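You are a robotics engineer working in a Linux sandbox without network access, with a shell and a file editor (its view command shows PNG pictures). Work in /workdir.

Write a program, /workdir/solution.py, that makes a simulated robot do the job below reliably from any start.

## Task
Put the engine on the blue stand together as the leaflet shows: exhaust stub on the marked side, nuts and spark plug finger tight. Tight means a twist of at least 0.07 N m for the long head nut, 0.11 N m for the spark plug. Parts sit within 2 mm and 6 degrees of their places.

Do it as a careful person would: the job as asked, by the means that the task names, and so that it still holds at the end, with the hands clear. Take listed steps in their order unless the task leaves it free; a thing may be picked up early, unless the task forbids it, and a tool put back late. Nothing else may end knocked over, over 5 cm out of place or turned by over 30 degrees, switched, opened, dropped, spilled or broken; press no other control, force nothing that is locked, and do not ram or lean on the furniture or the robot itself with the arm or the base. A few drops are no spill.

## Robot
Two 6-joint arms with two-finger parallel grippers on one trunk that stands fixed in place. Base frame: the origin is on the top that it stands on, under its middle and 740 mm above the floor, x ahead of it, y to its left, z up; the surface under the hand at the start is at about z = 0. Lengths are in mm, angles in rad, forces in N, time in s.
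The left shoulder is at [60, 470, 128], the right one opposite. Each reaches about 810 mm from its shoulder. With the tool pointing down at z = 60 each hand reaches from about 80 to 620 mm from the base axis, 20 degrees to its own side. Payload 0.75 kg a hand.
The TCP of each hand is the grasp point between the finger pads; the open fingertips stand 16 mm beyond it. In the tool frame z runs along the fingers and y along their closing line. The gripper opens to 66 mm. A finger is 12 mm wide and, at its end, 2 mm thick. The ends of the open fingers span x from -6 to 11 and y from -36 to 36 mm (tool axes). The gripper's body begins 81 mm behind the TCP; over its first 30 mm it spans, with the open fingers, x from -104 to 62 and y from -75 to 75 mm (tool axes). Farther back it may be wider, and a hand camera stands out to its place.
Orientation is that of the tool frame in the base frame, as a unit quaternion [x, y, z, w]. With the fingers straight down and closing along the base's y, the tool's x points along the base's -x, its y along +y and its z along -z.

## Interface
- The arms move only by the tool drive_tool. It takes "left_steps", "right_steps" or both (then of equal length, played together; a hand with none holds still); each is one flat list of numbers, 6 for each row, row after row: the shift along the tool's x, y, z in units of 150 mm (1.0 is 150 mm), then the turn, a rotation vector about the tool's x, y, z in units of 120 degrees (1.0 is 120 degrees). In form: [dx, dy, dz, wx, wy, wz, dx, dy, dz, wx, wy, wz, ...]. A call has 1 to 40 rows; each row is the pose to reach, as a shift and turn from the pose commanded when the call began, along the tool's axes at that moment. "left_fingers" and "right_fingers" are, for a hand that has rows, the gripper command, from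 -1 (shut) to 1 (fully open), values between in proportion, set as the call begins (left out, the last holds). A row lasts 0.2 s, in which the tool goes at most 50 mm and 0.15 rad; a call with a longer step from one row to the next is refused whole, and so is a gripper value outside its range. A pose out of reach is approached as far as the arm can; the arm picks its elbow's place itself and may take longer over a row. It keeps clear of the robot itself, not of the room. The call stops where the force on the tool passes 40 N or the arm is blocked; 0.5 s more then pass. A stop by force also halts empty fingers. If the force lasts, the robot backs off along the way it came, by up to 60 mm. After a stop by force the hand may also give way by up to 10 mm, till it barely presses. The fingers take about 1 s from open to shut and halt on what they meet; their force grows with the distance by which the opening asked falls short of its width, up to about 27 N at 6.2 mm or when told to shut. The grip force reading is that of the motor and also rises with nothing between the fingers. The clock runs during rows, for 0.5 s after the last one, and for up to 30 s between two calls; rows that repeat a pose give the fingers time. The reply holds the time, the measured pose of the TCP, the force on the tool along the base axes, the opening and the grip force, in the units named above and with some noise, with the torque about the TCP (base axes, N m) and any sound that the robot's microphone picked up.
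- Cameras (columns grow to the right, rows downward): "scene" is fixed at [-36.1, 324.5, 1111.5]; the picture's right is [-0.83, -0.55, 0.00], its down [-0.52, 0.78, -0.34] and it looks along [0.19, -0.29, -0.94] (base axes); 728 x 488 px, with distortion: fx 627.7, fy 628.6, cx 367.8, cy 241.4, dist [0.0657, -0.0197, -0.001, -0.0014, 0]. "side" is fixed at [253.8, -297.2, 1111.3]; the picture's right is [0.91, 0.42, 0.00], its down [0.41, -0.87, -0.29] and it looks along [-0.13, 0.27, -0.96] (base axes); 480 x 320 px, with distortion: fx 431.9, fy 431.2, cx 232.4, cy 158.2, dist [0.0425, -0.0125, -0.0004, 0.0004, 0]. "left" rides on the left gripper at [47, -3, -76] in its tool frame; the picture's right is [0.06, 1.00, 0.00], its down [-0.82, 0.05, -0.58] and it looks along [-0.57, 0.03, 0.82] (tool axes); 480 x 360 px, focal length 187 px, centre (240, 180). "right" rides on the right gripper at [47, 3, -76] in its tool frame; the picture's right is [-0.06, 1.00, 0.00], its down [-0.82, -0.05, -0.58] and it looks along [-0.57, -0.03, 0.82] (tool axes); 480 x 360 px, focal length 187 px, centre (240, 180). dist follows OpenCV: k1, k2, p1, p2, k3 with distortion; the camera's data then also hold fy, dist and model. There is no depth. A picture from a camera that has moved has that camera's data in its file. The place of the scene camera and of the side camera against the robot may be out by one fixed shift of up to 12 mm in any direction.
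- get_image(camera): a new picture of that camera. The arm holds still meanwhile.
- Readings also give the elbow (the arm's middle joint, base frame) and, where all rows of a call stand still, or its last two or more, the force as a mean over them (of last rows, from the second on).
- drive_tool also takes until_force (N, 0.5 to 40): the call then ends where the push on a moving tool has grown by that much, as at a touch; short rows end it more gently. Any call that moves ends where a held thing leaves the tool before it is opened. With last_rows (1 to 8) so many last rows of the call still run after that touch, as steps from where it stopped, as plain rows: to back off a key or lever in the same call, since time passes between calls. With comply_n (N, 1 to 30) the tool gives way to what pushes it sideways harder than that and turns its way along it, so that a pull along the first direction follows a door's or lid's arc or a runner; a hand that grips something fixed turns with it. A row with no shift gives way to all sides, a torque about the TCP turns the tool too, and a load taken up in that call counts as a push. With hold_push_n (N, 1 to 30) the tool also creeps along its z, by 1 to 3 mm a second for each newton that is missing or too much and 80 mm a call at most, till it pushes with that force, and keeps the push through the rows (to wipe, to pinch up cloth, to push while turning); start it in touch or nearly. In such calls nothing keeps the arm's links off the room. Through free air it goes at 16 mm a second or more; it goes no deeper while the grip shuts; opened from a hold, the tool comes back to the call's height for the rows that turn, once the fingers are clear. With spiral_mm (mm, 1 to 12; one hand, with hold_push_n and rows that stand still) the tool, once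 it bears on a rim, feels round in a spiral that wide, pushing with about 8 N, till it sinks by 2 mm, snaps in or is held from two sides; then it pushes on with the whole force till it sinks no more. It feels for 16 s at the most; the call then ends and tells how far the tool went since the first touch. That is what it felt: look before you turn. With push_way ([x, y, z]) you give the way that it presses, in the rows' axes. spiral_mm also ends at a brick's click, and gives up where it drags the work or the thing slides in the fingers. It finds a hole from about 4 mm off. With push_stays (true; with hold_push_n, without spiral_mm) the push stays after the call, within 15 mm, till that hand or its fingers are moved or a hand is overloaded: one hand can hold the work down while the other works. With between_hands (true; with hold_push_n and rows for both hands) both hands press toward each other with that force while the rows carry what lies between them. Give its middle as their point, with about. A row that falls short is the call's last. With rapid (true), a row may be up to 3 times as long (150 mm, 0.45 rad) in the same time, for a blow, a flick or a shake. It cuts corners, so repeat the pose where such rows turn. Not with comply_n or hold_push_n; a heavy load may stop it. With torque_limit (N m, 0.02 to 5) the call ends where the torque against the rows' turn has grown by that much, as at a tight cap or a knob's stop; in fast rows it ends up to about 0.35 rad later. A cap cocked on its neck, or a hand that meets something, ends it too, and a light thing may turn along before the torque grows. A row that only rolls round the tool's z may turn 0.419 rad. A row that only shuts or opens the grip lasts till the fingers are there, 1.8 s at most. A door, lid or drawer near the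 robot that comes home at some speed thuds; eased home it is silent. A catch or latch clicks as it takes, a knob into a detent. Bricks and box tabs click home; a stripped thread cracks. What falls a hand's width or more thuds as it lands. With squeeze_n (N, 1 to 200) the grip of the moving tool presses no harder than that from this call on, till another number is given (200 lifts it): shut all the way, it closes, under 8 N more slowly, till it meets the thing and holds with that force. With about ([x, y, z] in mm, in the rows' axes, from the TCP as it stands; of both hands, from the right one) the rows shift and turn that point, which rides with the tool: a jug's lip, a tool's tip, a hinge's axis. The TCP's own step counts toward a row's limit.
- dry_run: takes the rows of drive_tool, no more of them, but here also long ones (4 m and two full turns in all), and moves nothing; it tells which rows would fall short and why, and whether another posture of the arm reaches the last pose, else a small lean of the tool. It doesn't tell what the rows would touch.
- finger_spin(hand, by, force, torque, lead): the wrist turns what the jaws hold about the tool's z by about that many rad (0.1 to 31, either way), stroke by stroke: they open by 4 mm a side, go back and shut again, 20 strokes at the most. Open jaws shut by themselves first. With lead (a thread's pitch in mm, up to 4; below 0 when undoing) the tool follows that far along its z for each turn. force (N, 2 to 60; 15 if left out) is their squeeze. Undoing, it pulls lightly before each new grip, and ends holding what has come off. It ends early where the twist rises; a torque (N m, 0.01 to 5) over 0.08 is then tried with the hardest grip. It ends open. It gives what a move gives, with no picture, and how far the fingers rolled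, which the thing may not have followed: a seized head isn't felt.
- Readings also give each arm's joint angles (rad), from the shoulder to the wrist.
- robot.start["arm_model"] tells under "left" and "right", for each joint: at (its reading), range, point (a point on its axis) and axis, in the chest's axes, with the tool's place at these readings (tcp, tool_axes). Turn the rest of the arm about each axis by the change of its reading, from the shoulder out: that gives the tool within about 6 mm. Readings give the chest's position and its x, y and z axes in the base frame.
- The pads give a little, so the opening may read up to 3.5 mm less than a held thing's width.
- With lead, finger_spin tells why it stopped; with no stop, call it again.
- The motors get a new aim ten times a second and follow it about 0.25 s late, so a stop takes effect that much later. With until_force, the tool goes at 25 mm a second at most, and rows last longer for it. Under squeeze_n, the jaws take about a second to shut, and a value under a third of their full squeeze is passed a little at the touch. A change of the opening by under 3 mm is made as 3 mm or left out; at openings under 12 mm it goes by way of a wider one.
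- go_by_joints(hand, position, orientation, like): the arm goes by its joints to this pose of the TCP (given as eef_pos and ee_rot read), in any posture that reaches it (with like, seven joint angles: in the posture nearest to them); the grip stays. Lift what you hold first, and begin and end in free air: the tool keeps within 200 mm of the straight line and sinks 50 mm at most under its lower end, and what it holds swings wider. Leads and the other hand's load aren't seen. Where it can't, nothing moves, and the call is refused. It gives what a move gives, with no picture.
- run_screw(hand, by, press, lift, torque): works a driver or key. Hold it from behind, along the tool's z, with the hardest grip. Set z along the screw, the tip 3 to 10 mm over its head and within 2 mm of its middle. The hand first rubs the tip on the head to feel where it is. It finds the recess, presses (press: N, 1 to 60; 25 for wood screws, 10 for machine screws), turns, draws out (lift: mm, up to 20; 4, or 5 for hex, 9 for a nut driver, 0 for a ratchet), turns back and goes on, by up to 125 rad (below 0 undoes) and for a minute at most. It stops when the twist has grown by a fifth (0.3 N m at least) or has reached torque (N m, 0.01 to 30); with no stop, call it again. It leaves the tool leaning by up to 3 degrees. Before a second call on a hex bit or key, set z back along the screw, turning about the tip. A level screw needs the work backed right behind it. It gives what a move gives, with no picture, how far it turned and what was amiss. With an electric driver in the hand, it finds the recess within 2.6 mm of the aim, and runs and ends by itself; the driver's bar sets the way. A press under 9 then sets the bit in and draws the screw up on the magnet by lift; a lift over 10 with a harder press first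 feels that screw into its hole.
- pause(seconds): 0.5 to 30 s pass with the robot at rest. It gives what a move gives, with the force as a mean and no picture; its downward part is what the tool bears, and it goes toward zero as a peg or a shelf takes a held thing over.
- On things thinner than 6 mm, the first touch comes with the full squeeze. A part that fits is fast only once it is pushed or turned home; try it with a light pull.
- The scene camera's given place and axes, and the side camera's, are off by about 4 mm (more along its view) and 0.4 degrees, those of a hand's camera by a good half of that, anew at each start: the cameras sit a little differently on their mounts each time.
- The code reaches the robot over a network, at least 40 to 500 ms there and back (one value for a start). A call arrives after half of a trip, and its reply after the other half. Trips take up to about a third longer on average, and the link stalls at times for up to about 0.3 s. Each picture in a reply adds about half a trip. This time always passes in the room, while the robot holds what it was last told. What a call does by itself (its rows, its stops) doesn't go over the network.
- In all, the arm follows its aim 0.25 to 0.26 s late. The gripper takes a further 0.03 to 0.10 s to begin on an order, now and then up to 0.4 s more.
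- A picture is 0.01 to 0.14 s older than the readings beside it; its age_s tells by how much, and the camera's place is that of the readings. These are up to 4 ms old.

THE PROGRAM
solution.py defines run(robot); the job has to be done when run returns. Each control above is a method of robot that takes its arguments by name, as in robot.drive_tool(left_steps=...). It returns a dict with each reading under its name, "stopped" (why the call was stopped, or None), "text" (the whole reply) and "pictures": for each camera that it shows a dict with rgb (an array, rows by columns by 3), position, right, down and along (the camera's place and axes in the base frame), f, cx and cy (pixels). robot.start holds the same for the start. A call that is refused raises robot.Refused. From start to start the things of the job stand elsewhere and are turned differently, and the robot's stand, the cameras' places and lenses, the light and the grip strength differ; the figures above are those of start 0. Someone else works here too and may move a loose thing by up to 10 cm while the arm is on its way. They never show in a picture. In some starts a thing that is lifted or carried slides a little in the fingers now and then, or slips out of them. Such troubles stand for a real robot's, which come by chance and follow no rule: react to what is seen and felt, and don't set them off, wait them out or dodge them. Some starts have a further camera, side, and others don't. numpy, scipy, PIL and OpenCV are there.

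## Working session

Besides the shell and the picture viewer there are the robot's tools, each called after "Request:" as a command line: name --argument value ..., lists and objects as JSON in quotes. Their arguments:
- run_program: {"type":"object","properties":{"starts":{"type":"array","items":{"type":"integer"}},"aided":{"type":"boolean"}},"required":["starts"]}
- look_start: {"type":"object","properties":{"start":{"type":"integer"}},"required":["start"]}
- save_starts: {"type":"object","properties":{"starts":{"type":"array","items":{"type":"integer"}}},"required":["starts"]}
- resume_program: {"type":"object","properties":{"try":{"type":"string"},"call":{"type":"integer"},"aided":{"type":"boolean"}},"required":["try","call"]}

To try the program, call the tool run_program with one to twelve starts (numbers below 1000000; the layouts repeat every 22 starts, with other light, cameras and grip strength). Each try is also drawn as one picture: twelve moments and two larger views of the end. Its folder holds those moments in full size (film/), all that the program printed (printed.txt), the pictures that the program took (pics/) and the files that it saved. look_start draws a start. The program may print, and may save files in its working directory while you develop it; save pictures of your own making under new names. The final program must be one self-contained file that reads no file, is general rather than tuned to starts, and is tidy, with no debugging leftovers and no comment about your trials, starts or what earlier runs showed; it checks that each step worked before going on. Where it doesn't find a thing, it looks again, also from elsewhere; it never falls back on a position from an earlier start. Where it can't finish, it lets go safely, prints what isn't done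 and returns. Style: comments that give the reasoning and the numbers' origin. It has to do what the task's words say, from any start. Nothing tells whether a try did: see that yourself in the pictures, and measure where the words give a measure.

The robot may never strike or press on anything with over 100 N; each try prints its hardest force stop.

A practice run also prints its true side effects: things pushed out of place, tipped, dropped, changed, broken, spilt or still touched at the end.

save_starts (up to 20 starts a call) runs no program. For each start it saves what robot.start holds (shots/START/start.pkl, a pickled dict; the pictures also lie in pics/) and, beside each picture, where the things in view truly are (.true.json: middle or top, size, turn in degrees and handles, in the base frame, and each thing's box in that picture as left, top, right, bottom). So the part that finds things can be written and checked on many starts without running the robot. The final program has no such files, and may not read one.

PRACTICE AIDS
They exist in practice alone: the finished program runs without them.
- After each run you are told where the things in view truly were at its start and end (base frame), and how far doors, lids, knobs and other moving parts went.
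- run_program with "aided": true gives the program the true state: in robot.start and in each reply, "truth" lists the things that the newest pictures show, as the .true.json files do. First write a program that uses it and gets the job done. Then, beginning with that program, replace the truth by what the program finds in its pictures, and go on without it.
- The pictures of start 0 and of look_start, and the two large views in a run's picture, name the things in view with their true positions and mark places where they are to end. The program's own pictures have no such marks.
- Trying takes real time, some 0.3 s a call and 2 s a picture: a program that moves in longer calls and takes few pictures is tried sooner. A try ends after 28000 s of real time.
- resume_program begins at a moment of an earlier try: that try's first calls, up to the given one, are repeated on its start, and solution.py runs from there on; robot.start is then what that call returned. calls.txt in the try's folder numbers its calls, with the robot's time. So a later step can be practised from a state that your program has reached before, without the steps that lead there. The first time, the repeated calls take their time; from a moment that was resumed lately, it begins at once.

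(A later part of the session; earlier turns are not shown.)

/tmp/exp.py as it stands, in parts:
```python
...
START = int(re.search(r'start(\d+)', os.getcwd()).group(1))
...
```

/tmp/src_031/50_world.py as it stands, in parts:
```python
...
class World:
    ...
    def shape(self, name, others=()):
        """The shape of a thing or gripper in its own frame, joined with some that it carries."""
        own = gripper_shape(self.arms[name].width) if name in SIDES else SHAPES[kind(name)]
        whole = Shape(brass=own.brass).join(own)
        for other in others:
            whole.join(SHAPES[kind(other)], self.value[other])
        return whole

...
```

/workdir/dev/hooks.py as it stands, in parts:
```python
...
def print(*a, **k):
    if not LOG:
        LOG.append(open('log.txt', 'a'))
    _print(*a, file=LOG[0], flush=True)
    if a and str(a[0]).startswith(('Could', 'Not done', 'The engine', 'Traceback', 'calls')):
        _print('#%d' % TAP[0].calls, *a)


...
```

```bash
cd /workdir; cat src/80_fit.py src/90_job.py
```

```text
# ------------------------------------------------------------------ putting a part on

class Fitting:
    """Brings one part from where it waits to its seat."""

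    def __init__(self, plan):
        self.plan, self.name, self.grip, self.part = plan, plan.name, plan.grip, plan.seat.kind
        self.hand, self.arm, self.world = plan.hand, plan.hand.arm, plan.hand.world
        self.origin, self.stray = present_seat(self.world, self.name), is_stray(self.world, self.name)
        self.loose = self.origin.base if self.origin.base in ('board', 'rest') else self.name
        self.pinch = self.grip.width

    def grasp(self):
        return self.world.where(self.name) @ self.plan.hold

    def spy(self, mm):
        """Find the waiting part, and first what it lies on, which may have been nudged by mm."""
        world, hand, load = self.world, self.hand, self.world.carried_by(self.loose)
        world.loosen(self.loose, level_spread(world.where(self.loose), mm, mm))
        hand.snap()
        # A small part is too few pixels to be called missing here; the fingers will tell.
        if hand.see(self.loose, load, jump=level_spread(world.where(self.loose), 6, 5)) < .4 and not self.stray:
            raise Lost(self.loose)
        if self.name != self.loose:
            hand.see(self.name)

    def take(self):
        world, hand, grip = self.world, self.hand, self.grip
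        self.arm.fingers(grip.width + grip.spare)
        hand.go(shift(0, 0, headroom(world, self.name)) @ self.grasp())
        self.spy(1.5)
        hand.slide(shift(0, 0, 20) @ self.grasp())
        self.spy(.3)
        for _ in range(5):
            # The last 7 mm go along the fingers; by then all joints move the way that they end.
            goal = self.grasp()
            path = [shift(0, 0, h) @ goal @ shift(0, 0, -7) for h in (8, 5, 2)] + [goal @ shift(0, 0, -d) for d in (7, 5, 3, 1.5, 0)]
            if self.stray or self.name == 'head':
                # Here the fingertips go down till they touch.
                hand.follow(path + [shift(0, 0, -4 * self.stray) @ goal], until_force=8, free=False)
            elif not hand.follow(path) and self.arm.stopped != 'out of reach':
                raise Trouble(f'the hand was stopped on its way to the {self.part}')
            self.spy(1.5)
            miss = apply(inv(self.grasp()) @ hand.tool(), grip.pad) - grip.pad
            print('take miss', miss)
            if (abs(miss) < (2.2, 2.5, 1.8)).all():
                break
            hand.slide(hand.tool() @ shift(0, 0, -7), free=False)
            hand.lift(12)
            self.spy(1)
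        else:
            raise Trouble(f'the fingers did not get round the {self.part}')
        self.arm.fingers(0)
        self.pinch = self.arm.width
        if not self.held():
            raise Lost(self.name)
        # The pads give, so the opening reads up to 3.5 mm less than the part's width.
        if not -3.5 < self.pinch - grip.width < 3:
            raise Trouble(f'the fingers shut to {self.pinch} mm, which is not the {self.part}')
        world.follow()
        # A hexagon that was taken by its corners rolls onto its flats.
        world.hand_over(self.name, hand.side, spread(1.2, (3, 3, 15) if self.stray else 2))
        hand.look(self.name, 'bench')

    def held(self):
        return self.arm.width > self.grip.width / 3

    def offset(self):
        """How far the part is from its place, in the axes of the seat's base."""
        return (inv(self.world.where(self.plan.seat.base)) @ self.world.where(self.name))[:3, 3] - self.plan.place[:3, 3]

    def height(self):
        return self.offset()[2]

    def aside(self):
        return math.hypot(*self.offset()[:2])

    def goal(self, height=0.):
        """The tool's pose that holds the part so far over its seat."""
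        return self.world.where(self.plan.seat.base) @ shift(0, 0, height) @ self.plan.place @ inv(self.world.value[self.name])

    def look(self, **options):
        return self.hand.look(self.name, self.plan.seat.base, **options)

    def watch(self, mm=.3, degrees=1.5):
        """Follow the held part, which may have moved so much in the fingers, or slid much farther."""
        if not self.held():
            raise Lost(self.name)
        # Between the pads it slides mostly along its own axis, and swings about the closing line (y).
        hold = inv(self.world.value[self.name])
        pinch = upright(*apply(hold, self.grip.pad), math.degrees(math.atan2(-hold[0, 1], hold[1, 1])))
        self.world.loosen(self.name, scatter(spread((.6 * mm, .3 * mm, mm), (degrees / 2, degrees, degrees / 2)), pinch))
        self.look(jump=scatter(spread((1.2, .4, 3.5), (3, 7, 3)), pinch))

    def replan(self):
        """After a slide in the fingers, the planned pose of the tool may be out of reach or collide."""
        hold = inv(self.world.value[self.name])
        if max(np.divide(gap(hold @ shift(*self.grip.pad), self.plan.hold @ shift(*self.grip.pad)), (3.5, 6))) < 1:
            return False
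        plans = Planner(self.hand, self.name, self.plan.seat, self.grip).onward(hold)
        plan = max(plans, key=lambda plan: plan.merit, default=None)
        print('replan', untwist(inv(self.plan.hold) @ hold) / spread(1, 1), plan and plan.drop)
        if plan is None:
            raise Trouble(f'the {self.part} has slid too far in the fingers')
        self.plan = plan
        return True

    def rise(self):
        """Straight up, off the pin or the studs."""
        self.hand.lift(max(1, self.plan.seat.hover - self.height()) if self.aside() < 10 else 40, free=self.aside() >= 10)

    def carry(self):
        self.rise()
        self.watch(.4, 2)
        if self.grip.heavy and abs(self.arm.width - self.pinch) > 1.5:
            raise Trouble(f'the {self.part} is slipping')
        self.replan()
        for _ in range(3):
            self.hand.go(self.goal(self.plan.seat.hover))
            self.watch(1, 3)
            if not self.replan():
                break

    def press(self, poses):
        """Where the arm is stiff, a few millimetres past a touch would press hard."""
        self.hand.follow(poses, free=False, until_force=20)
        self.watch(.5, 3)

    def wiggle(self, height, radius):
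        """Go round twice while pressing on, which frees the joints and lets the chamfers guide the part."""
        ring = [shift(radius * math.cos(a), radius * math.sin(a)) for a in np.arange(16) * math.pi / 4]
        self.press([way @ self.goal(height) for way in ring + [np.eye(4)]])
        print('wiggle', self.offset(), self.arm.force)

    def line_up(self):
        """Come to rest just over the entry; the joints are most exact after a short run in one way."""
        entry = self.plan.seat.entry
        for allowed in (1.8, 2.2, 2.6, 3):
            self.hand.slide(self.goal(entry + 13), free=False)
            self.hand.sink(self.goal(entry), (10, 7, 4.5))
            self.watch()
            print('over', self.offset() - (0, 0, entry))
            if self.aside() < allowed:
                return
        raise Trouble(f'the {self.part} could not be lined up')

    def caught(self):
        """A light pull: a part that doesn't come up has caught on its stud or thread."""
        before = self.height()
        self.hand.lift(9, free=False)
        print('pull', before, self.height(), self.arm.force)
        return self.height() < before + 2.5

    def set_on(self):
        """Bring the part down through the seat's entry."""
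        entry, press = self.plan.seat.entry, self.grip.press
        # The studs' chamfers are 2 mm long.
        inside = entry - np.clip(entry - self.plan.drop - 1.5, 2.3, 3.2)
        for _ in range(5):
            self.line_up()
            self.press([self.goal(entry + h) for h in (3.5, 2.5, 1.6, .9, .2, -.5, -1.2, -2, -3, -4.5, -6)])
            print('after', self.offset() - (0, 0, entry), self.arm.force)
            for depth, radius in ((3 + press / 2, 1.2), (press, 2.2)):
                if self.height() > inside:
                    self.wiggle(entry - depth, radius)
            if self.height() <= inside and self.aside() < 2.5 or self.caught():
                return
        raise Trouble(f'the {self.part} did not go on')

    def lower(self):
        """Down the studs, 30 mm between looks; what sticks on the way is wiggled."""
        drop, stalls = self.plan.drop, 0
        while (height := self.height()) > drop + 1.5 and stalls < 3:
            aim = max(drop, height - 30)
            self.hand.sink(self.goal(), np.linspace(height, aim, 2 + int((height - aim) / 5))[1:], free=False, until_force=14)
            self.watch()
            print('lower', aim, self.offset(), self.arm.force)
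            if self.height() > height - 1.5:
                # A light part that sits on its stud finds the rest of the way best by itself.
                if not self.grip.heavy or self.height() < drop + 3:
                    return
                stalls += 1
                self.wiggle(self.height() - self.grip.press, .8 * stalls)

    def let_go(self):
        """Open and rise clear; gives whether the part is sure to lie in its place."""
        world, hand, seat, height = self.world, self.hand, self.plan.seat, self.height()
        clear = hand.tool()[2, 3] + seat.hover - height
        self.arm.fingers(self.grip.width + self.grip.spare, relax=True)
        world.put(self.name, seat.base, shift(0, 0, seat.loose) @ self.plan.place, spread((.5, .5, 1.5), (1, 1, 4 if seat.loose else 1)))
        share = self.look()
        hand.slide(hand.tool() @ shift(0, 0, -7), free=False)
        hand.lift(max(10, clear - hand.tool()[2, 3]))
        share = max(share, self.look())
        print('clear', self.offset(), share)
        # A light part that has gone well down its stud can't have left it, even if it is hidden now.
        return not self.grip.heavy and height < seat.entry - 15 or share >= enough(self.name) and seat.holds(world.value[self.name])

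    def put_back(self):
        """Set the part down where it was taken from."""
        if self.aside() < 10:
            self.rise()
        self.plan = dataclasses.replace(self.plan, seat=self.origin, place=self.origin.place, drop=0)
        self.hand.go(self.goal(self.origin.hover))
        with contextlib.suppress(Trouble):
            self.set_on()
        if not self.let_go():
            raise Lost(self.name)

    def run(self):
        """Gives whether the part is sure to lie in its place."""
        self.take()
        try:
            self.carry()
            self.set_on()
        except Trouble:
            if not self.held():
                raise Lost(self.name) from None
            self.put_back()
            raise
        # What leaves the fingers now slides down the stud by itself.
        with contextlib.suppress(Lost):
            self.lower()
        return self.let_go()


# ------------------------------------------------------------------ the job

class Job:
    """Works through the leaflet; after any trouble it takes stock and goes on from there."""

    def __init__(self, robot):
        self.robot = robot
        self.world = World({side: Arm(robot, side) for side in SIDES})
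        self.hands = {side: Hand(self.world, side) for side in SIDES}
        self.scout = Scout(robot, self.world, self.hands)
        self.calibrated, self.fitted, self.tight = set(), {}, set()
        self.homes, self.lost, self.failed = {}, {}, []
        self.failures = collections.Counter()

    def use(self, hand):
        """Clear the other arm away; with both at home, check that nothing has been moved."""
        if any(other.away() for other in self.hands.values() if other is not hand):
            self.scout.compare(self.scout.overview())

    def calibrate(self, hand):
        self.use(hand)
        self.scout.calibrate(hand)
        self.calibrated.add(hand.side)

    def best_plan(self, names, seat):
        """Grips that have failed before count less."""
        def merit(plan):
            return plan.merit - 1.5 * sum((old.name, old.hand) == (plan.name, plan.hand) and gap(old.hold, plan.hold)[1] < 25
                                          for old in self.failed)

        plans = (plan for hand in self.hands.values() for name in names for grip in GRIPS[seat.kind]
                 for plan in Planner(hand, name, seat, grip).plans())
        return max(plans, key=merit, default=None)

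    def plan(self, seat):
        """What lies astray goes first; if no one grip brings it to the seat, by way of its old place."""
        world = self.world
        waiting = [name for name in world.things() if kind(name) == seat.kind and name not in self.fitted.values()]
        for name in waiting:
            home = self.homes.setdefault(name, present_seat(world, name))
            if world.parent[name] != home.base or gap(world.value[name], home.place)[0] > 15:
                for goal in (seat, seat, home, home):
                    if plan := self.best_plan([name], goal):
                        return plan
                    if seat.kind in LENGTHS and is_stray(world, name):
                        world.put(name, 'bench', world.where(name) @ shift(0, 0, LENGTHS[seat.kind]) @ turn('y', 180), spread(1.5, 3))
        return self.best_plan(waiting, seat)

    def fit(self, seat):
        if seat.kind == 'cylinder' and self.world.parent['cylinder'] == 'bench':
            self.scout.orient()
        plan = self.plan(seat)
        if plan is None:
            raise Trouble(f'no hand reaches both the {seat.kind} and its place')
        print('plan', plan.name, plan.hand.side, plan.seat.base, 'drop %.1f merit %.2f tilt %.0f' % (plan.drop, plan.merit, math.degrees(math.asin(plan.hold[2, 0]))))
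        self.use(plan.hand)
        try:
            sure = Fitting(plan).run()
        except Trouble as trouble:
            self.failed += [] if isinstance(trouble, Lost) else [plan]
            raise
        if not sure:
            raise Lost(plan.name)
        if plan.seat is seat:
            self.fitted[seat] = plan.name

    def find(self, name):
        """A part may have fallen into a seat, onto the studs' tops or back onto its pin; else it is looked for on the bench."""
        world, scout = self.world, self.scout
        step = next((step for step in STEPS if any(seat not in self.fitted for seat in step)), [])
        seats = [seat for seat in step if seat.kind == kind(name) and seat not in self.fitted and name in self.lost]

        def way(seat):
            return math.dist(self.lost[name], (world.where(seat.base) @ seat.place)[:2, 3])

        # Only a small part bounces far.
        seats = [seat for seat in seats if way(seat) < 60] if name in STANDING else seats + [self.homes[name]]
        sigma = spread((.6, .6, 1.5), (1, 1, 17 if kind(name) in THREADS else 1))
        for seat in sorted(seats, key=way):
            if scout.confirm(name, seat.base, shift(0, 0, seat.loose) @ seat.place, sigma, spread((.7, .7, 7), (4, 4, 2))):
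                # What hangs on its studs is taken again if it is heavy; else the next part pushes it home.
                if seat in step and (name not in STANDING or seat.holds(world.value[name])):
                    self.fitted[seat] = name
                break
            if seat in step and name in WIDE and way(seat) < 60:
                if scout.confirm(name, seat.base, shift(0, 0, seat.entry) @ seat.place, spread((7, 7, 1), (1.5, 1.5, 8))):
                    break
        else:
            scout.search(name) if name in STANDING else scout.comb(name, self.lost[name])
        self.lost.pop(name, None)

    def screw(self, seat):
        screwing = Screwing(self.world, self.hands.values(), self.fitted[seat], seat)
        print('stance', screwing.hand.side, round(lean(screwing.slant)), screwing.first, screwing.last)
        self.use(screwing.hand)
        screwing.run()
        self.tight.add(seat)

    def tasks(self):
        """What is still to do, in order: words, action, and what it acts on."""
        for name in dict.fromkeys([*STANDING, *self.lost]):
            # The leaflet matters only as a thing to keep off.
            if not self.world.known(name) and not (name == 'leaflet' and self.failures[name]):
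                yield f'find the {kind(name)}', self.find, name
        for side, hand in self.hands.items():
            if side not in self.calibrated:
                yield f'look at the engine with the {side} hand', self.calibrate, hand
        for step in STEPS:
            yield from ((f'put on a {seat.kind}', self.fit, seat) for seat in step if seat not in self.fitted)
            yield from ((f'tighten a {seat.kind}', self.screw, seat) for seat in step if seat.kind in THREADS and seat not in self.tight)

    def take_stock(self, trouble):
        """Let go, rise clear, and strike out what can no longer be relied on."""
        world = self.world
        gone = [trouble.name] if isinstance(trouble, Lost) else []
        for name in gone + [name for side in SIDES for name in world.carried_by(side)]:
            if world.known(name):
                self.lost[name] = world.where(name)[:2, 3]
            world.forget(name)
            self.fitted = {seat: other for seat, other in self.fitted.items() if other != name}
        for hand in self.hands.values():
            if hand.away():
                hand.arm.fingers(max(20, hand.arm.width + 8 * hand.arm.gripping()), relax=True)
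                hand.back_off()

    def work(self):
        while task := next(self.tasks(), None):
            words, action, what = task
            try:
                action(what)
            except (Trouble, self.robot.Refused) as trouble:
                print(f'Could not {words}: {trouble}.')
                self.take_stock(trouble)
                self.failures[what] += 1
                if self.failures[what] > 3:
                    break


def run(robot):
    job = Job(robot)
    job.scout.survey()
    job.work()
    for hand in job.hands.values():
        with contextlib.suppress(Trouble, robot.Refused):
            hand.go_home()
    left = [words for words, _, _ in job.tasks()]
    print('Not done: ' + '; '.join(left) + '.' if left else 'The engine is together.')
```

```bash
cd /workdir; cat src/85_screw.py; cat dev/full.py dev/chaos.py dev/chaos1.py dev/hooks.py
```

```text
# ------------------------------------------------------------------ screwing

@dataclasses.dataclass
class Thread:
    flats: float
    spot: float       # the height on the part that the fingertips come down to
    opening: float    # leaves 3.5 mm a side round the hexagon's corners
    pitch: float
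    tight: float      # N m, from the task
    square: float     # the heading, from the tool's, at which the jaws shut narrowest on it


THREADS = {'nut': Thread(11, 5, 20, 1., .07, 30), 'plug': Thread(20.8, 22.5, 30, 1.25, .11, 0)}


def leaning(way, degrees):
    return turn('z', way) @ turn('y', degrees) @ turn('z', -way)


class Screwing:
    """Turns a nut or the plug, which stands on its thread, by strokes of the last joint."""

    def __init__(self, world, hands, name, seat):
        self.world, self.name, self.seat, self.thread = world, name, seat, THREADS[seat.kind]
        stances = [stance for hand in hands for stance in self.stances(hand)]
        if not stances:
            raise Trouble(f'no hand can turn the {seat.kind}')
        _, self.hand, self.slant, self.first, self.last = max(stances, key=lambda stance: stance[0])
        self.arm, self.misses = self.hand.arm, 0
        # Jaws that lean across the hexagon wedge on it, which feels like a twist: 0.1 N m at 15 degrees and full squeeze.
        self.wedges = lean(self.slant) > 5

    def height(self):
        return (inv(self.world.where('crankcase') @ self.seat.place) @ self.world.where(self.name))[2, 3]

    def reading(self, hand, slant, rolled, rise=0., pad=0.):
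        """Joint readings with the fingertips beside the part, pad mm off the tool's axis along its x."""
        spot = shift(*apply(self.world.where(self.name), (0, 0, self.thread.spot + rise))) @ slant @ DOWN
        sign = SIDES[hand.side]
        spot = spot @ turn('z', rolled - sign * hand.reading(spot @ shift(0, 0, -16))[5])
        return np.r_[hand.reading(spot @ shift(-pad, 0, -16))[:5], sign * rolled]

    def stances(self, hand):
        """Merit, hand, slant of the tool and range of the roll, for the least slants that are in reach.

        Near the robot the shoulder can't swing in far enough, so the tool has to lean.
        """
        room, found = hand.room(self.thread.opening, skip=[self.name, *SIDES]), []
        rolls = np.arange(-170, 171, 10)
        for degrees, way in [(0, 0), *itertools.product(range(2, 25, 2), range(0, 360, 45))]:
            slant = leaning(way, degrees)
            ends = [self.reading(hand, slant, 0, rise) for rise in (-self.height(), 25)]
            if min(map(slack, ends)) < .7 or ends[1][2] < 32:
                continue
            free = [min(room.at(np.r_[q[:5], SIDES[hand.side] * r]) - due for q, due in zip(ends, (0, 8))) > 0 for r in rolls]
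            spans = [[r for r, _ in span] for clear, span in itertools.groupby(zip(rolls, free), lambda f: f[1]) if clear]
            span = max(spans, key=len, default=[0])
            if span[-1] - span[0] >= 110:
                merit = (span[-1] - span[0]) / 100 - degrees / 6 + min(2., (ends[0][2] - 25) / 15) + hand.away() / 2
                found.append((merit, hand, slant, span[0], span[-1]))
            if len(found) > 12:
                break
        return found

    def rolled(self):
        return SIDES[self.hand.side] * self.arm.q[5]

    def askew(self):
        """The roll that would lay the pads on two flats."""
        return wrap(self.thread.square - heading(inv(self.hand.tool() @ DOWN) @ self.world.where(self.name)), 60)

    def start(self):
        """The earliest roll at which the pads lie on two flats, with 10 degrees in hand for a correction."""
        return self.first + 10 + (self.rolled() + self.askew() - self.first - 10) % 60

    def look(self, degrees=5.):
        self.world.loosen(self.name, spread((.1, .1, .3), (.4, .4, degrees)))
        return self.hand.look(self.name, jump=spread((.3, .3, 2), (2, 2, 20)))

    def come(self, rise, pad=0.):
        q = self.reading(self.hand, self.slant, self.rolled() + self.askew(), rise, pad)
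        self.arm.drive(paced(self.hand.side, [self.arm.q, q], 4, 4))

    def centre(self, pad=0., allowed=2.):
        """Turning on the spot keeps the hand's place only roughly, and the part sinks as it turns."""
        for _ in range(4):
            miss = apply(inv(self.hand.tool()) @ self.world.where(self.name), (0, 0, self.thread.spot)) - (pad, 0, 16)
            print('   centre', miss, 'askew %.1f height %.2f' % (self.askew(), self.height()))
            if (abs(miss) < (2, allowed, 2)).all() and abs(self.askew()) < 6:
                return
            if math.hypot(*miss[:2]) > 6:
                # The part may no longer be between the fingers.
                self.hand.lift(25, free=False)
                self.come(22, pad)
                self.look(0)
            self.come(0, pad)
            self.look(0)

    def pinched(self):
        return self.arm.width > self.thread.flats - 3.5

    def missed(self):
        """The fingers have shut on something thinner than the hexagon."""
        self.arm.fingers(self.thread.opening)
        self.misses += 1
        if self.misses > 2 or self.look(20) < .3:
            raise Lost(self.name)
        return False

    def stroke(self, caught):
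        """One stroke; gives whether the twist ended it."""
        # Until the thread has caught, a sideways pull makes the part climb off: aim well and press it on.
        self.centre(allowed=2 if caught else 1.2)
        self.arm.fingers(0, relax=True, squeeze=9 if self.wedges else 200)
        if not self.pinched():
            return self.missed()
        if not caught:
            self.hand.lift(-2.5, free=False)
        # The stop comes a quarter of a second late, so go slowly where the seat may be near. A hard twist
        # would squeeze the hexagon out over the pads' edge; the last of it is left to tighten().
        pace = 23 if self.height() > 1.5 else 10
        got = self.arm.roll(self.last - self.rolled(), pace, torque_limit=.9 * self.thread.tight + .04 * self.wedges)
        stopped = bool(self.arm.stopped) or -self.arm.twist > self.thread.tight + .07
        print('   stroke %.0f twist %.2f width %.1f' % (got, self.arm.twist, self.arm.width), stopped)
        self.arm.fingers(self.thread.opening, relax=True)
        self.world.nudge(self.name, spread((0, 0, -got / 360 * self.thread.pitch), (0, 0, -got)))
        return stopped

    def square_up(self):
        """Lean only about the closing line, and as little as is in reach, so that the pads lie flat on the hexagon."""
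        room, part = self.hand.room(self.thread.opening, skip=[self.name, *SIDES]), self.world.where(self.name)
        for degrees, flat in itertools.product(sorted(range(-28, 29, 2), key=abs), range(0, 360, 60)):
            # The twist will have built up some 8 degrees into the turn.
            way = heading(part) - self.thread.square + flat
            slant = leaning(way - 8, degrees)
            q = self.hand.reading(shift(*apply(part, (0, 0, self.thread.spot))) @ slant @ turn('z', way) @ DOWN @ shift(-3.5, 0, -16))
            roll = SIDES[self.hand.side] * q[5]
            if slack(q) > .7 and room.at(q) > 0 and self.first + 10 < roll < self.last - 30:
                self.arm.roll(roll - self.rolled())
                self.slant = slant
                return self.come(0, 3.5)

    def tighten(self):
        """Turn on in small steps, measuring the twist; gives it, less the wrist's own friction."""
        if self.wedges:
            self.square_up()
        self.arm.roll(-8)
        idle = np.mean([self.step(2) for _ in range(4)])
        self.look(0)
        # With the hexagon in the middle of the pads, both of them bear on a corner.
        self.centre(pad=3.5)
        self.arm.fingers(0, relax=True)
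        # Single readings scatter by 0.03 N m, so the mean of four counts.
        twists = [0, 0, 0]
        while len(twists) < 15 and np.mean(twists[-4:]) < 1.7 * self.thread.tight:
            if not self.pinched():
                return self.missed()
            twists.append(self.step(2) - idle)
        print('   tighten idle %.3f' % idle, np.array(twists), self.arm.width)
        self.arm.fingers(self.thread.opening, relax=True)
        self.world.nudge(self.name, spread(0, (0, 0, 3 - len(twists))))
        return np.mean(twists[-4:])

    def step(self, degrees):
        self.arm.roll(degrees)
        return -self.arm.twist

    def run(self):
        self.arm.fingers(self.thread.opening)
        self.hand.travel(self.reading(self.hand, self.slant, self.first + 30, 35))
        self.look(8)
        self.arm.roll(self.start() - self.rolled())
        self.come(22)
        self.look(0)
        self.come(0)
        self.look(0)
        low = early = jammed = 0
        for count in range(30):
            stopped = self.stroke(caught=count > 1 or self.height() < self.seat.loose - 2)
            if stopped:
                self.look(20)
            self.arm.roll(self.start() - self.rolled())
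            self.look()
            # Weak fingers may slip before the stop's twist is reached; then the part just stays low.
            low += self.height() < .4
            # Well over its seat, one stop may be the wrist's own friction.
            early = (early + 1) * stopped
            if stopped and (self.height() < 1.3 or early > 1) or low > 2:
                twist = self.tighten()
                self.look(10)
                print('   twist %.3f height %.2f' % (twist, self.height()))
                jammed += twist > 1.25 * self.thread.tight
                if self.height() < 1.3 and twist > 1.25 * self.thread.tight:
                    self.come(35)
                    return
                if jammed > 1 or low > 7:
                    break
        raise Trouble(f'the {self.seat.kind} did not come tight')
_run = run
_stock = Job.take_stock
def take_stock(self, trouble):
    print('== trouble', repr(trouble), 'call', TAP[0].calls, ''.join(traceback.format_tb(trouble.__traceback__)[-3:]))
    for c in ['scene'] + [s for s, h in self.hands.items() if h.away()]:
        TAP[0].get_image(camera=c)
    return _stock(self, trouble)
Job.take_stock = take_stock
if 'BLOB' in globals():
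    _Job = Job
    def main(robot):
        global Job
        job = resumed(robot, BLOB)
        job.scout.survey = lambda: None
        Job = lambda robot: job
        _run(robot)
    run = wrapped(main)
else:
    run = wrapped(_run)
# ---- self-made drops, to practise the recovery
import re
START = int(re.search(r'start(\d+)', os.getcwd()).group(1))
CAP = 6000
DROPS = list(PLAN.get(START, []))
SKIP = START in PLAN

def truth_of(name, tag):
    for c in ('scene', 'side'):
        if c in TAP[0].start['pictures']:
            r = TAP[0].get_image(camera=c)
            try:
                things = r.get('truth') or []
                things = things['things'] if isinstance(things, dict) else things
                print('== truth', tag, c, [(t['name'], t.get('centre'), t.get('tilt')) for t in things if kind(name).split()[-1] in t['name']])
            except Exception:
                print('== truth?', str(r.get('truth'))[:600])
            break

_carry = Fitting.carry
def carry(self):
    todo = next((d for d in DROPS if d[0] == self.part), None)
    if todo and not self.stray:
        DROPS.remove(todo)
        self.rise(); self.watch(.4, 2)
        rows = self.hand.room().route(self.arm.q, self.hand.reading(self.goal(self.plan.seat.hover)))
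        k = max(1, int(round(todo[1] * len(rows))))
        self.arm.drive(rows[:k])
        if len(todo) > 2:
            self.hand.slide(shift(*todo[2]) @ self.hand.tool())
        print('== chaos drop', self.name, todo, self.world.where(self.name)[:3, 3])
        self.arm.fingers(self.arm.width + 9); self.arm.fingers(0)
        JOB[0].failures[self.name] = 2
        DROPPED.append(self.name)
        raise Trouble('chaos')
    return _carry(self)
Fitting.carry = carry
DROPPED, JOB = [], [None]

_find = Job.find
def find(self, name):
    try:
        _find(self, name)
        print('== found', name, self.world.parent[name], self.world.where(name)[:3, 3], 'lean %.0f' % lean(self.world.where(name)), 'call', TAP[0].calls)
    finally:
        if name in DROPPED:
            DROPPED.remove(name)
            for h in self.hands.values():
                h.go_home()
            truth_of(name, name)
Job.find = find

if SKIP:
    def screw(self, seat):
        self.tight.add(seat)
    Job.screw = screw

_work = Job.work
def work(self):
    JOB[0] = self
    for _ in range(6):
        _work(self)
        task = next(self.tasks(), None)
        if task is None:
            return
        what = task[2]
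        part = what.kind if isinstance(what, Seat) else kind(what) if isinstance(what, str) else None
        if part not in GRIPS or part in STANDING:
            return
        seat = next(s for s in SEATS if s.kind == part and s not in self.fitted)
        name = what if isinstance(what, str) else next((n for n in self.world.things() if kind(n) == part and is_stray(self.world, n)), None)
        print('== chaos gives up', name, 'call', TAP[0].calls)
        if name is None:
            return
        self.lost.pop(name, None); self.world.forget(name); self.fitted[seat] = name
        self.failures.clear()
Job.work = work
PLAN = {
 200: [('dowel', .3), ('cylinder', .3), ('washer', .5), ('plug', .3)],
 201: [('base gasket', .4), ('head', .3), ('washer', .2), ('nut', .6)],
 202: [('dowel', .6), ('cylinder', .6), ('washer', .7), ('plug', .6)],
 203: [('head gasket', 1, (3, -6, 0)), ('head', .6), ('washer', .35), ('nut', .3)],
 205: [('dowel', .8), ('cylinder', .8), ('washer', .85), ('plug', .8)],
 207: [('base gasket', .2), ('head', .8), ('washer', .6), ('nut', .85)],
 209: [('dowel', .15), ('cylinder', 1, (5, 3, 0)), ('washer', .1), ('plug', .15)],
 212: [('head gasket', .5), ('head', 1, (-3, -6, 0)), ('washer', 1, (8, 5, 0)), ('nut', 1, (7, 7, 0))],
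 214: [('dowel', .45), ('cylinder', .45), ('washer', .4), ('plug', .45)],
 216: [('base gasket', .7), ('head', .45), ('washer', .3), ('nut', .45)],
 218: [('dowel', 1, (8, 0, 0)), ('cylinder', .7), ('head', .7), ('plug', 1, (10, 0, 0))],
}


# ---- development hooks
import pickle, resource, os, time, traceback, zlib
np.set_printoptions(suppress=True, linewidth=220, precision=2)
T0 = time.time()
CAP = 5400
_print = print
LOG = []
def print(*a, **k):
    if not LOG:
        LOG.append(open('log.txt', 'a'))
    _print(*a, file=LOG[0], flush=True)
    if a and str(a[0]).startswith(('Could', 'Not done', 'The engine', 'Traceback', 'calls')):
        _print('#%d' % TAP[0].calls, *a)


class Tap:
    def __init__(s, robot, calls=0):
        s._r, s.start, s.Refused, s.calls, s.t, s.log = robot, robot.start, robot.Refused, calls, 0, []

    def __getattr__(s, name):
        f = getattr(s._r, name)
        def g(**kw):
            if time.time() - T0 > CAP:
                raise KeyboardInterrupt
            r = f(**kw)
            s.calls += 1
            s.t = r.get('time_s', s.t)
            s.log.append((s.calls, name, kw, {k: v for k, v in r.items() if k != 'pictures'}))
            if r.get('stopped') or any(w in r['text'] for w in ('sound', 'reach', 'hear', 'thud', 'click', 'crack')):
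                print('   #%d %s:' % (s.calls, name), {k: v for k, v in kw.items() if 'steps' not in k}, r.get('stopped'), '|', ' '.join(l for l in r['text'].split('\n') if not l.startswith(('left_', 'right_', 'chest', 'stopped', 'time_s')) and 'joints allow' not in l)[:400])
            return r
        return g


def state(job_or_world):
    w = getattr(job_or_world, 'world', job_or_world)
    return dict(parent=dict(w.parent), value={k: v.copy() for k, v in w.value.items()}, slot=dict(w.slot), cov=w.cov.copy(), last_q=dict(w.last_q),
                arms={s: {k: (v.copy() if hasattr(v, 'copy') else v) for k, v in vars(a).items() if k not in ('robot', 'reply')} for s, a in w.arms.items()})


def restore(w, st):
    for k in ('parent', 'value', 'slot', 'cov', 'last_q'):
        setattr(w, k, st[k])
    for s, a in w.arms.items():
        old = dict(st['arms'][s])
        if old['doubt'].shape != (18, 18):
            old = {k: old[k] for k in ('q', 'aim', 'way', 'width', 'sag', 'friction')}
        vars(a).update(old)


TAP = [None]
LOOKS = []
def flush_looks():
    with open('looks.pkl', 'ab') as f:
        while LOOKS:
            f.write(pickle.dumps(LOOKS.pop(0)))

_see = World.see
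def see(self, view, camera, name, others=(), **kw):
    before = inv(self.where(camera)) @ self.where(name)
    if not LOOKS or getattr(view, 'rec', None) is not LOOKS[-1]:
        flush_looks()
        st = state(self); st['cov'] = st['cov'].astype(np.float32)
        view.call = getattr(view, 'call', TAP[0].calls)
        view.rec = dict(call=view.call, sum=int(view.rgb.sum()), camera=camera, before=st, focal=view.focal, centre=view.centre, dist=view.dist, seen=[])
        LOOKS.append(view.rec)
    share = _see(self, view, camera, name, others, **kw)
    after = inv(self.where(camera)) @ self.where(name)
    view.rec['seen'].append((name, list(others), share))
    view.rec['after'] = {k: v.copy() for k, v in self.value.items()}, dict(self.parent)
    if name not in SIDES or share < .6:
        d = untwist(inv(before) @ after) / spread(1, 1)
        print('   #%d see %s %s%s %.2f moved %s' % (TAP[0].calls, camera[0], name, '+' * bool(others), share, d))
    return share
World.see = see

_drive = Arm.drive
def drive(self, rows, *a, **kw):
    q0 = self.q
    r = _drive(self, rows, *a, **kw)
    A, B, C = (links(self.side, q)[1] for q in (q0, rows[-1], self.q))
    print('   #%d t%.0f %s n%d by %s miss %s dq %s F %s' % (TAP[0].calls, TAP[0].t, self.side[0], len(rows), B[:3, 3] - A[:3, 3], C[:3, 3] - B[:3, 3], self.q - rows[-1], self.force))
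    return r
Arm.drive = drive

_fingers = Arm.fingers
def fingers(self, width, *a, **kw):
    A = links(self.side, self.q)[1]
    r = _fingers(self, width, *a, **kw)
    print('   #%d t%.0f %s fingers %.1f -> %.1f force %.1f moved %s' % (TAP[0].calls, TAP[0].t, self.side[0], width, self.width, self.reply[self.side + '_grasp_force'], links(self.side, self.q)[1][:3, 3] - A[:3, 3]))
    return r
Arm.fingers = fingers


SEATS = [seat for step in STEPS for seat in step]


def mark(job, label):
    print('== mark', label, 'call', TAP[0].calls, 't', TAP[0].t, 'real %.0f cpu %.0f' % (time.time() - T0, time.process_time()), time.strftime('%H:%M:%S'), flush=True)
    own = dict(calibrated=job.calibrated, fitted={SEATS.index(s): n for s, n in job.fitted.items()}, tight=[SEATS.index(s) for s in job.tight], shares=job.scout.shares, fixed=job.scout.fixed,
               lost=job.lost, old={n: dataclasses.astuple(h) for n, h in job.homes.items()})
    st = state(job); st['cov'] = st['cov'].astype(np.float64)
    pickle.dump(dict(state=st, calls=TAP[0].calls, own=own, homes={s: h.home for s, h in job.hands.items()},
                     pictures={s: TAP[0].start['pictures'][s] for s in SIDES}), open('mark_%04d.pkl' % TAP[0].calls, 'wb'))
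    pickle.dump(TAP[0].log, open('calls.pkl', 'wb'))


def resumed(robot, blob):
    import base64
    m = pickle.loads(zlib.decompress(base64.b64decode(blob)))
    TAP[0].calls = m['calls']
    robot.start = dict(m['base'], pictures=m['pictures'])
    job = Job(robot)
    restore(job.world, m['state'])
    own = m['own']
    job.calibrated, job.fitted, job.tight = own['calibrated'], {SEATS[k]: n for k, n in own['fitted'].items()}, {SEATS[k] for k in own['tight']}
    job.scout.shares, job.scout.fixed = own['shares'], own['fixed']
    w = job.world
    job.lost = own.get('lost') or {n: w.where('crankcase')[:2, 3] + 1 for n, p in w.parent.items() if p is None and kind(n) in GRIPS}
    job.homes = {n: Seat(*h) for n, h in own.get('old', {}).items()}
    for k, (part, T) in enumerate(ON_BOARD):
        job.homes.setdefault(f'{part} {k}', Seat(part, 'board', T, 30 + 7.5 * (part == 'plug'), 5 + 7.5 * (part == 'plug'), 0))
    for s, h in job.hands.items():
        h.home = m['homes'][s]
    return job


def marked(name):
    f = getattr(Job, name)
    def g(self, what):
        mark(self, '%s %s' % (name, '%s %d' % (what.kind, SEATS.index(what)) if isinstance(what, Seat) else getattr(what, 'side', what)))
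        return f(self, what)
    setattr(Job, name, g)
for _name in ('fit', 'screw', 'calibrate', 'find'):
    marked(_name)


def wrapped(main):
    def run(robot):
        TAP[0] = Tap(robot)
        try:
            main(TAP[0])
        except BaseException:
            print(traceback.format_exc())
        print('calls', TAP[0].calls, 'robot s', TAP[0].t, 'real s %.0f' % (time.time() - T0), 'cpu %.0f' % time.process_time(), 'rss', resource.getrusage(0).ru_maxrss // 1024)
        flush_looks()
        pickle.dump(TAP[0].log, open('calls.pkl', 'wb'))
    return run
```

```bash
cd /workdir; cat dev/show.py dev/near.py dev/dbg.py | head -150; ls runs/031_start209/pics | head -8; grep -h "held thing\|left the tool" runs/0[23]*/log.txt | cut -c1-160 | head -30
```

```text
"""show.py run call call ... : overlays of the looks"""
from dbg import *
globals().update(load())
def world_of(rec,after=True):
    class R: start=pickle.load(open('/workdir/shots/0/start.pkl','rb'))
    W=World({s:Arm(R,s) for s in SIDES}); st=rec['before']
    for k in('parent','value','slot','last_q'): setattr(W,k,dict(st[k]))
    W.cov=st['cov'].astype(float)
    for s,a in W.arms.items(): vars(a).update(st['arms'][s])
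    if after: W.value,W.parent=map(dict,rec['after'])
    return W
def view_of(rec):
    return View(dict(rgb=cv2.imdecode(rec['png'],1) if 'png' in rec else rgb_of(rec),f=rec['focal'][0],fy=rec['focal'][1],cx=rec['centre'][0]+.5,cy=rec['centre'][1]+.5,dist=rec['dist'],position=[0,0,0],right=[1,0,0],down=[0,1,0],along=[0,0,1]))
def rgb_of(rec):
    cam=rec['camera'].split()[0]
    fs=sorted(glob.glob('%s/pics/*_%s.png'%(rec['dir'],cam)),key=lambda f:int(os.path.basename(f).split('_')[0]))
    for f in sorted(fs,key=lambda f:abs(int(os.path.basename(f).split('_')[0])-rec['call'])):
        if f not in SUMS: SUMS[f]=int(cv2.imread(f).sum())
        if SUMS[f]==rec['sum']: return cv2.imread(f)[:,:,::-1].copy()
    return np.full((360,480,3),100,np.uint8)
SUMS={}
def looks(run):
    d=glob.glob("/workdir/runs/%03d_*%s"%(int(str(run).split("/")[0]),"start"+run.split("/")[1] if "/" in str(run) else ""))[0]; f=open(d+'/looks.pkl','rb'); out=[]
    while True:
        try: r=pickle.load(f)
        except EOFError: return out
        if isinstance(r,list): return r
        r['dir']=d; out.append(r)
if __name__=='__main__':
    L=looks(sys.argv[1]); ims=[]; box=eval(os.environ.get('BOX','(140,40,340,240)')); size=int(os.environ.get('SZ',480)); raw=os.environ.get('RAW')
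    for rec in L:
        if len(sys.argv)==2 or str(rec['call']) in sys.argv[2:]:
            W=world_of(rec); v=view_of(rec); c=rec['camera']
            items=[(W.shape(n,o),inv(W.where(c))@W.where(n),W.covers(c,[n]+o)) for n,o,s in rec['seen'] if W.parent.get(n,1)]
            lab='%d '%rec['call']+' '.join('%s %.2f'%(n[:5],s) for n,o,s in rec['seen'][1:])
            if raw!='only': ims.append(overlay(v,items,box=box,size=size,label=lab))
            if raw: ims.append(overlay(v,[],box=box,size=size,label=lab))
    montage(ims,min(len(ims),1920//size))
"""near.py RUN/START x y z from to : crops round a point, from all looks between two calls"""
from show import *
def crops(run,p,a,b,half=45,size=240,most=8,cams=('left','right')):
    out=[]
    for rec in looks(run):
        if a<=rec['call']<=b and rec['camera'].split()[0] in cams:
            W=world_of(rec); v=view_of(rec); X=apply(inv(W.where(rec['camera'])),[p])
            uv=v.project(X)[0]
            if X[0,2]>30 and (uv>5).all() and (uv<v.size-5).all():
                h=half*v.focal[0]/X[0,2]
                out.append((X[0,2],overlay(v,[],box=(uv[0]-h,uv[1]-h,uv[0]+h,uv[1]+h),size=size,label='%s %d d%.0f'%(run,rec['call'],X[0,2]))))
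    if len(out)>most: out=[out[k] for k in np.linspace(0,len(out)-1,most).astype(int)]
    return [o[1] for o in out]+[np.zeros((size,size,3),np.uint8)]*(most-len(out))
if __name__=='__main__':
    ims=[]
    for spec in sys.argv[1:]:
        r,x,y,z,a,b,*h=spec.split(','); ims+=crops(r,(float(x),float(y),float(z)),int(a),int(b),*map(float,h))
    montage(ims,8)
import pickle,glob,os,sys
def load(*names):
    g={}
    for f in sorted(glob.glob('/workdir/src/*.py')):
        if not names or any(os.path.basename(f).startswith(n) for n in names): exec(compile(open(f).read(),f,'exec'),g)
    return g
import numpy as np,cv2
def overlay(view,items,sc=4,box=None,pad=12,size=None,label=''):
    pts=[view.sight(s,T,c)[1] for s,T,c in items]
    al=np.vstack(pts) if len(pts) and sum(map(len,pts)) else np.array([[150,0],[330,200]])
    if box is None:
        lo,hi=al.min(0)-pad,al.max(0)+pad; c=(lo+hi)/2; h=(hi-lo).max()/2
        box=(c[0]-h,c[1]-h,c[0]+h,c[1]+h)
    if size: sc=size/(box[2]-box[0])
    M=np.array([[sc,0,-box[0]*sc],[0,sc,-box[1]*sc]],float)
    im=cv2.warpAffine(np.ascontiguousarray(view.rgb[:,:,::-1]),M,(int(round((box[2]-box[0])*sc)),int(round((box[3]-box[1])*sc))),flags=cv2.INTER_CUBIC)
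    for k,p in enumerate(pts):
        for u in p@M[:,:2].T+M[:,2]: cv2.circle(im,(int(u[0]*16),int(u[1]*16)),14,[(0,0,255),(0,255,0),(255,255,0),(255,0,255)][k%4],-1,cv2.LINE_AA,4)
    cv2.putText(im,str(label),(4,16),0,.5,(0,255,255),1,cv2.LINE_AA)
    return im
def montage(ims,cols,out='/workdir/v/a.png'):
    ims=list(ims)
    while len(ims)%cols: ims.append(np.zeros_like(ims[0]))
    cv2.imwrite(out,np.vstack([np.hstack(ims[i:i+cols]) for i in range(0,len(ims),cols)]))
000_left.json
000_left.png
000_right.json
000_right.png
000_scene.json
000_scene.png
000_side.json
000_side.png
   #761 drive_tool: {} stopped in row 6 (right hand): the held thing left the tool; the commanded pose is now the measured one | 
Could not put on a nut: the right arm was stopped: stopped in row 6 (right hand): the held thing left the tool; the commanded pose is now the measured one.
== trouble Trouble('the right arm was stopped: stopped in row 6 (right hand): the held thing left the tool; the commanded pose is now the measured one') call 76
   #182 drive_tool: {} stopped in row 16 (left hand): the held thing left the tool; the commanded pose is now the measured one | 
   #195 drive_tool: {} stopped in row 5 (left hand): the held thing left the tool; the commanded pose is now the measured one | heard: thud
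   #148 drive_tool: {} stopped in row 12 (left hand): the held thing left the tool; the commanded pose is now the measured one | heard: thud
   #456 drive_tool: {} stopped in row 8 (right hand): the held thing left the tool; the commanded pose is now the measured one | heard: thud
   #211 drive_tool: {} stopped in row 14 (left hand): the held thing left the tool; the commanded pose is now the measured one | heard: thud
   #59 drive_tool: {} stopped in row 9 (right hand): the held thing left the tool; the commanded pose is now the measured one | heard: thud
   #137 drive_tool: {} stopped in row 7 (left hand): the held thing left the tool; the commanded pose is now the measured one | heard: thud
   #30 drive_tool: {} stopped in row 7 (right hand): the held thing left the tool; the commanded pose is now the measured one | heard: thud
   #377 drive_tool: {} stopped in row 6 (left hand): the held thing left the tool; the commanded pose is now the measured one | 
```

```bash
cd /workdir; for d in runs/031_*; do echo $d; grep -h "== chaos drop\|== truth\|== found\|gives up" $d/log.txt | cut -c1-230; done | head -120
```

```text
runs/031_start200
== chaos drop dowel 1 ('dowel', 0.3) [ 167.89 -147.77  147.14]
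== found dowel 1 bench [ 183.34 -159.71   16.65] lean 90 call 52
== truth dowel 1 scene [('dowel sleeve', [107.0, -121.0, 20.0], 0), ('dowel sleeve', [174.0, -157.0, 16.0], 90)]
runs/031_start201
== chaos drop base gasket ('base gasket', 0.4) [ 95.05 168.86 245.07]
== found base gasket crankcase [204.1   20.28 129.77] lean 2 call 112
== truth base gasket scene [('base gasket', [91.0, 168.0, 17.0], 25), ('head gasket', [47.0, 110.0, 22.0], 0)]
== chaos drop head ('head', 0.3) [260.69 290.78 170.75]
== found head bench [254.98 318.94   0.01] lean 0 call 196
== truth head scene [('head gasket', [199.0, 20.0, 187.0], 0), ('cylinder head', [246.0, 316.0, 11.0], 0), ('head washer', [124.0, -238.0, 22.0], 0), ('long head nut', [134.0, -168.0, 22.0], 0), ('long head nut', [164.0, -208.0, 2
runs/031_start202
== chaos drop dowel 0 ('dowel', 0.6) [ 170.27 -149.59  200.44]
== found dowel 0 bench [ 163.16 -206.44    5.39] lean 92 call 54
== truth dowel 0 scene [('dowel sleeve', [162.0, -201.0, 4.0], 90), ('dowel sleeve', [16.0, -229.0, 20.0], 0)]
runs/031_start203
== found dowel 1 bench [96.07  7.27  5.51] lean 92 call 81
== chaos gives up dowel 1 call 90
runs/031_start205
== chaos drop dowel 1 ('dowel', 0.8) [142.12 -45.45 280.91]
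== found dowel 1 bench [ 39.59 -72.03   2.88] lean 87 call 67
== truth dowel 1 scene [('dowel sleeve', [70.0, -166.0, 20.0], 0), ('dowel sleeve', [37.0, -67.0, 4.0], 90)]
== chaos gives up dowel 1 call 175
== chaos drop cylinder ('cylinder', 0.8) [228.06 104.7  244.33]
== truth cylinder scene [('cylinder', [168.0, 200.0, 35.0], 90), ('cylinder head', [244.0, 354.0, 11.0], 0)]
runs/031_start207
== chaos drop base gasket ('base gasket', 0.2) [101.52 239.46 156.28]
== truth base gasket scene [('base gasket', [96.0, 237.0, 18.0], 7), ('head gasket', [64.0, 154.0, 22.0], 0)]
== chaos gives up base gasket call 205
== chaos drop head ('head', 0.8) [251.24 109.86 237.58]
== truth head scene [('head gasket', [200.0, 20.0, 187.0], 0), ('cylinder head', [270.0, 261.0, 11.0], 180), ('head washer', [135.0, -159.0, 22.0], 0), ('head washer', [122.0, -207.0, 22.0], 0), ('head washer', [110.0, -256.0, 22.
runs/031_start209
== chaos drop dowel 1 ('dowel', 0.15) [ 120.51 -149.78  151.41]
== found dowel 1 bench [ 139.65 -157.46   13.9 ] lean 91 call 54
== truth dowel 1 scene [('dowel sleeve', [137.0, -102.0, 20.0], 0), ('dowel sleeve', [135.0, -153.0, 16.0], 90)]
== chaos gives up dowel 1 call 161
== chaos drop cylinder ('cylinder', 1, (5, 3, 0)) [203.76  26.09 229.87]
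== found cylinder crankcase [198.56  19.32 108.46] lean 0 call 254
== truth cylinder scene [('cylinder', [195.0, 20.0, 148.0], 0), ('cylinder head', [221.0, 404.0, 11.0], 0)]
== chaos drop washer 3 ('washer', 0.1) [ 178.64 -143.36  116.21]
== truth washer 3 scene [('head washer', [184.0, -117.0, 22.0], 0), ('head washer', [179.0, -143.0, 13.0], 0), ('head washer', [154.0, -213.0, 22.0], 0), ('head washer', [140.0, -260.0, 22.0], 0)]
== chaos gives up washer 3 call 490
== chaos drop plug 10 ('plug', 0.15) [ 100.75 -210.99  162.33]
== truth plug 10 scene [('spark plug', [137.0, -104.0, 23.0], 88)]
== chaos gives up plug 10 call 877
runs/031_start212
== chaos drop head gasket ('head gasket', 0.5) [128.43  34.62 337.25]
== found head gasket bench [ 87.09 133.66  11.74] lean 1 call 238
== truth head gasket scene [('head gasket', [94.0, 136.0, 12.0], 15)]
== chaos gives up head gasket call 345
== chaos drop head ('head', 1, (-3, -6, 0)) [192.66 -34.99 236.91]
== truth head scene [('head gasket', [94.0, 136.0, 12.0], 15), ('cylinder head', [205.0, -29.0, 232.0], 17), ('head washer', [177.0, -166.0, 22.0], 0), ('head washer', [149.0, -208.0, 22.0], 0), ('head washer', [122.0, -249.0, 22.
runs/031_start214
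== chaos drop dowel 0 ('dowel', 0.45) [ 272.33 -230.95  227.3 ]
== found dowel 0 bench [ 331.   -209.92    3.92] lean 89 call 50
== truth dowel 0 scene [('dowel sleeve', [340.0, -207.0, 4.0], 90), ('dowel sleeve', [180.0, -262.0, 20.0], 0)]
== chaos drop cylinder ('cylinder', 0.45) [327.25 107.33 194.74]
== truth cylinder scene [('cylinder', [156.0, 136.0, 35.0], 90), ('cylinder head', [247.0, 282.0, 11.0], 0)]
runs/031_start216
== chaos drop base gasket ('base gasket', 0.7) [171.8   11.96 295.38]
== found base gasket crankcase [200.64 -77.15 131.94] lean 1 call 108
== truth base gasket scene [('base gasket', [146.0, 55.0, 1.0], 180), ('head gasket', [55.0, 151.0, 22.0], 0)]
== chaos drop head ('head', 0.45) [290.37 185.34 242.98]
== truth head scene [('head gasket', [200.0, -80.0, 187.0], 0), ('cylinder head', [297.0, 182.0, 35.0], 90), ('head washer', [255.0, -312.0, 22.0], 0), ('head washer', [263.0, -362.0, 22.0], 0), ('head washer', [280.0, -460.0, 22.
runs/031_start217
== found dowel 0 bench [  22.13 -108.72   11.05] lean 1 call 169
== found cylinder bench [137.31 107.75  -0.17] lean 0 call 237
== found head gasket crankcase [151.06 -28.68 185.6 ] lean 0 call 514
== found washer 5 crankcase [176.09 -52.35 208.72] lean 0 call 685
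runs/031_start218
== chaos drop dowel 0 ('dowel', 1, (8, 0, 0)) [183.26  39.97 238.24]
== truth dowel 0 scene [('dowel sleeve', [176.0, 184.0, 4.0], 90), ('dowel sleeve', [134.0, -225.0, 20.0], 0)]
== found dowel 0 bench [179.02 172.82   4.87] lean 92 call 136
```

```bash
cd /workdir; cat > dev/last.py <<'E'
"""last.py RUN/START,cam,call ... : raw pictures nearest after the call"""
import sys,glob,os,cv2,numpy as np
ims=[]
for spec in sys.argv[1:]:
    r,cam,call=spec.split(','); d=glob.glob('/workdir/runs/%03d_start%s'%(int(r.split('/')[0]),r.split('/')[1]))[0]
    fs=sorted(glob.glob(d+'/pics/*_%s.png'%cam),key=lambda f:abs(int(os.path.basename(f).split('_')[0])-int(call)))
    im=cv2.imread(fs[0]); print(fs[0]); im=cv2.resize(im,(728,int(im.shape[0]*728/im.shape[1])))[:488]
    ims.append(im)
while len(ims)%2: ims.append(0*ims[0])
cv2.imwrite('/workdir/v/a.png',np.vstack([np.hstack(ims[i:i+2]) for i in range(0,len(ims),2)]))
E
ls runs/031_start205/pics | grep scene; ls runs/031_start216/pics | grep scene; python3 dev/last.py 31/205,scene,999 31/216,scene,999 31/207,scene,999 31/209,scene,999
```

```text
000_scene.json
000_scene.png
014_scene.json
014_scene.png
046_scene.json
046_scene.png
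088_scene.json
088_scene.png
123_scene.json
123_scene.png
161_scene.json
161_scene.png
199_scene.json
199_scene.png
239_scene.json
239_scene.png
289_scene.json
289_scene.png
293_scene.json
293_scene.png
310_scene.json
310_scene.png
311_scene.json
311_scene.png
312_scene.json
312_scene.png
327_scene.json
327_scene.png
000_scene.json
000_scene.png
013_scene.json
013_scene.png
098_scene.json
098_scene.png
117_scene.json
117_scene.png
132_scene.json
132_scene.png
136_scene.json
136_scene.png
171_scene.json
171_scene.png
179_scene.json
179_scene.png
219_scene.json
219_scene.png
265_scene.json
265_scene.png
269_scene.json
269_scene.png
285_scene.json
285_scene.png
286_scene.json
286_scene.png
287_scene.json
287_scene.png
301_scene.json
301_scene.png
/workdir/runs/031_start205/pics/327_scene.png
/workdir/runs/031_start216/pics/301_scene.png
/workdir/runs/031_start207/pics/358_scene.png
/workdir/runs/031_start209/pics/928_scene.png
```

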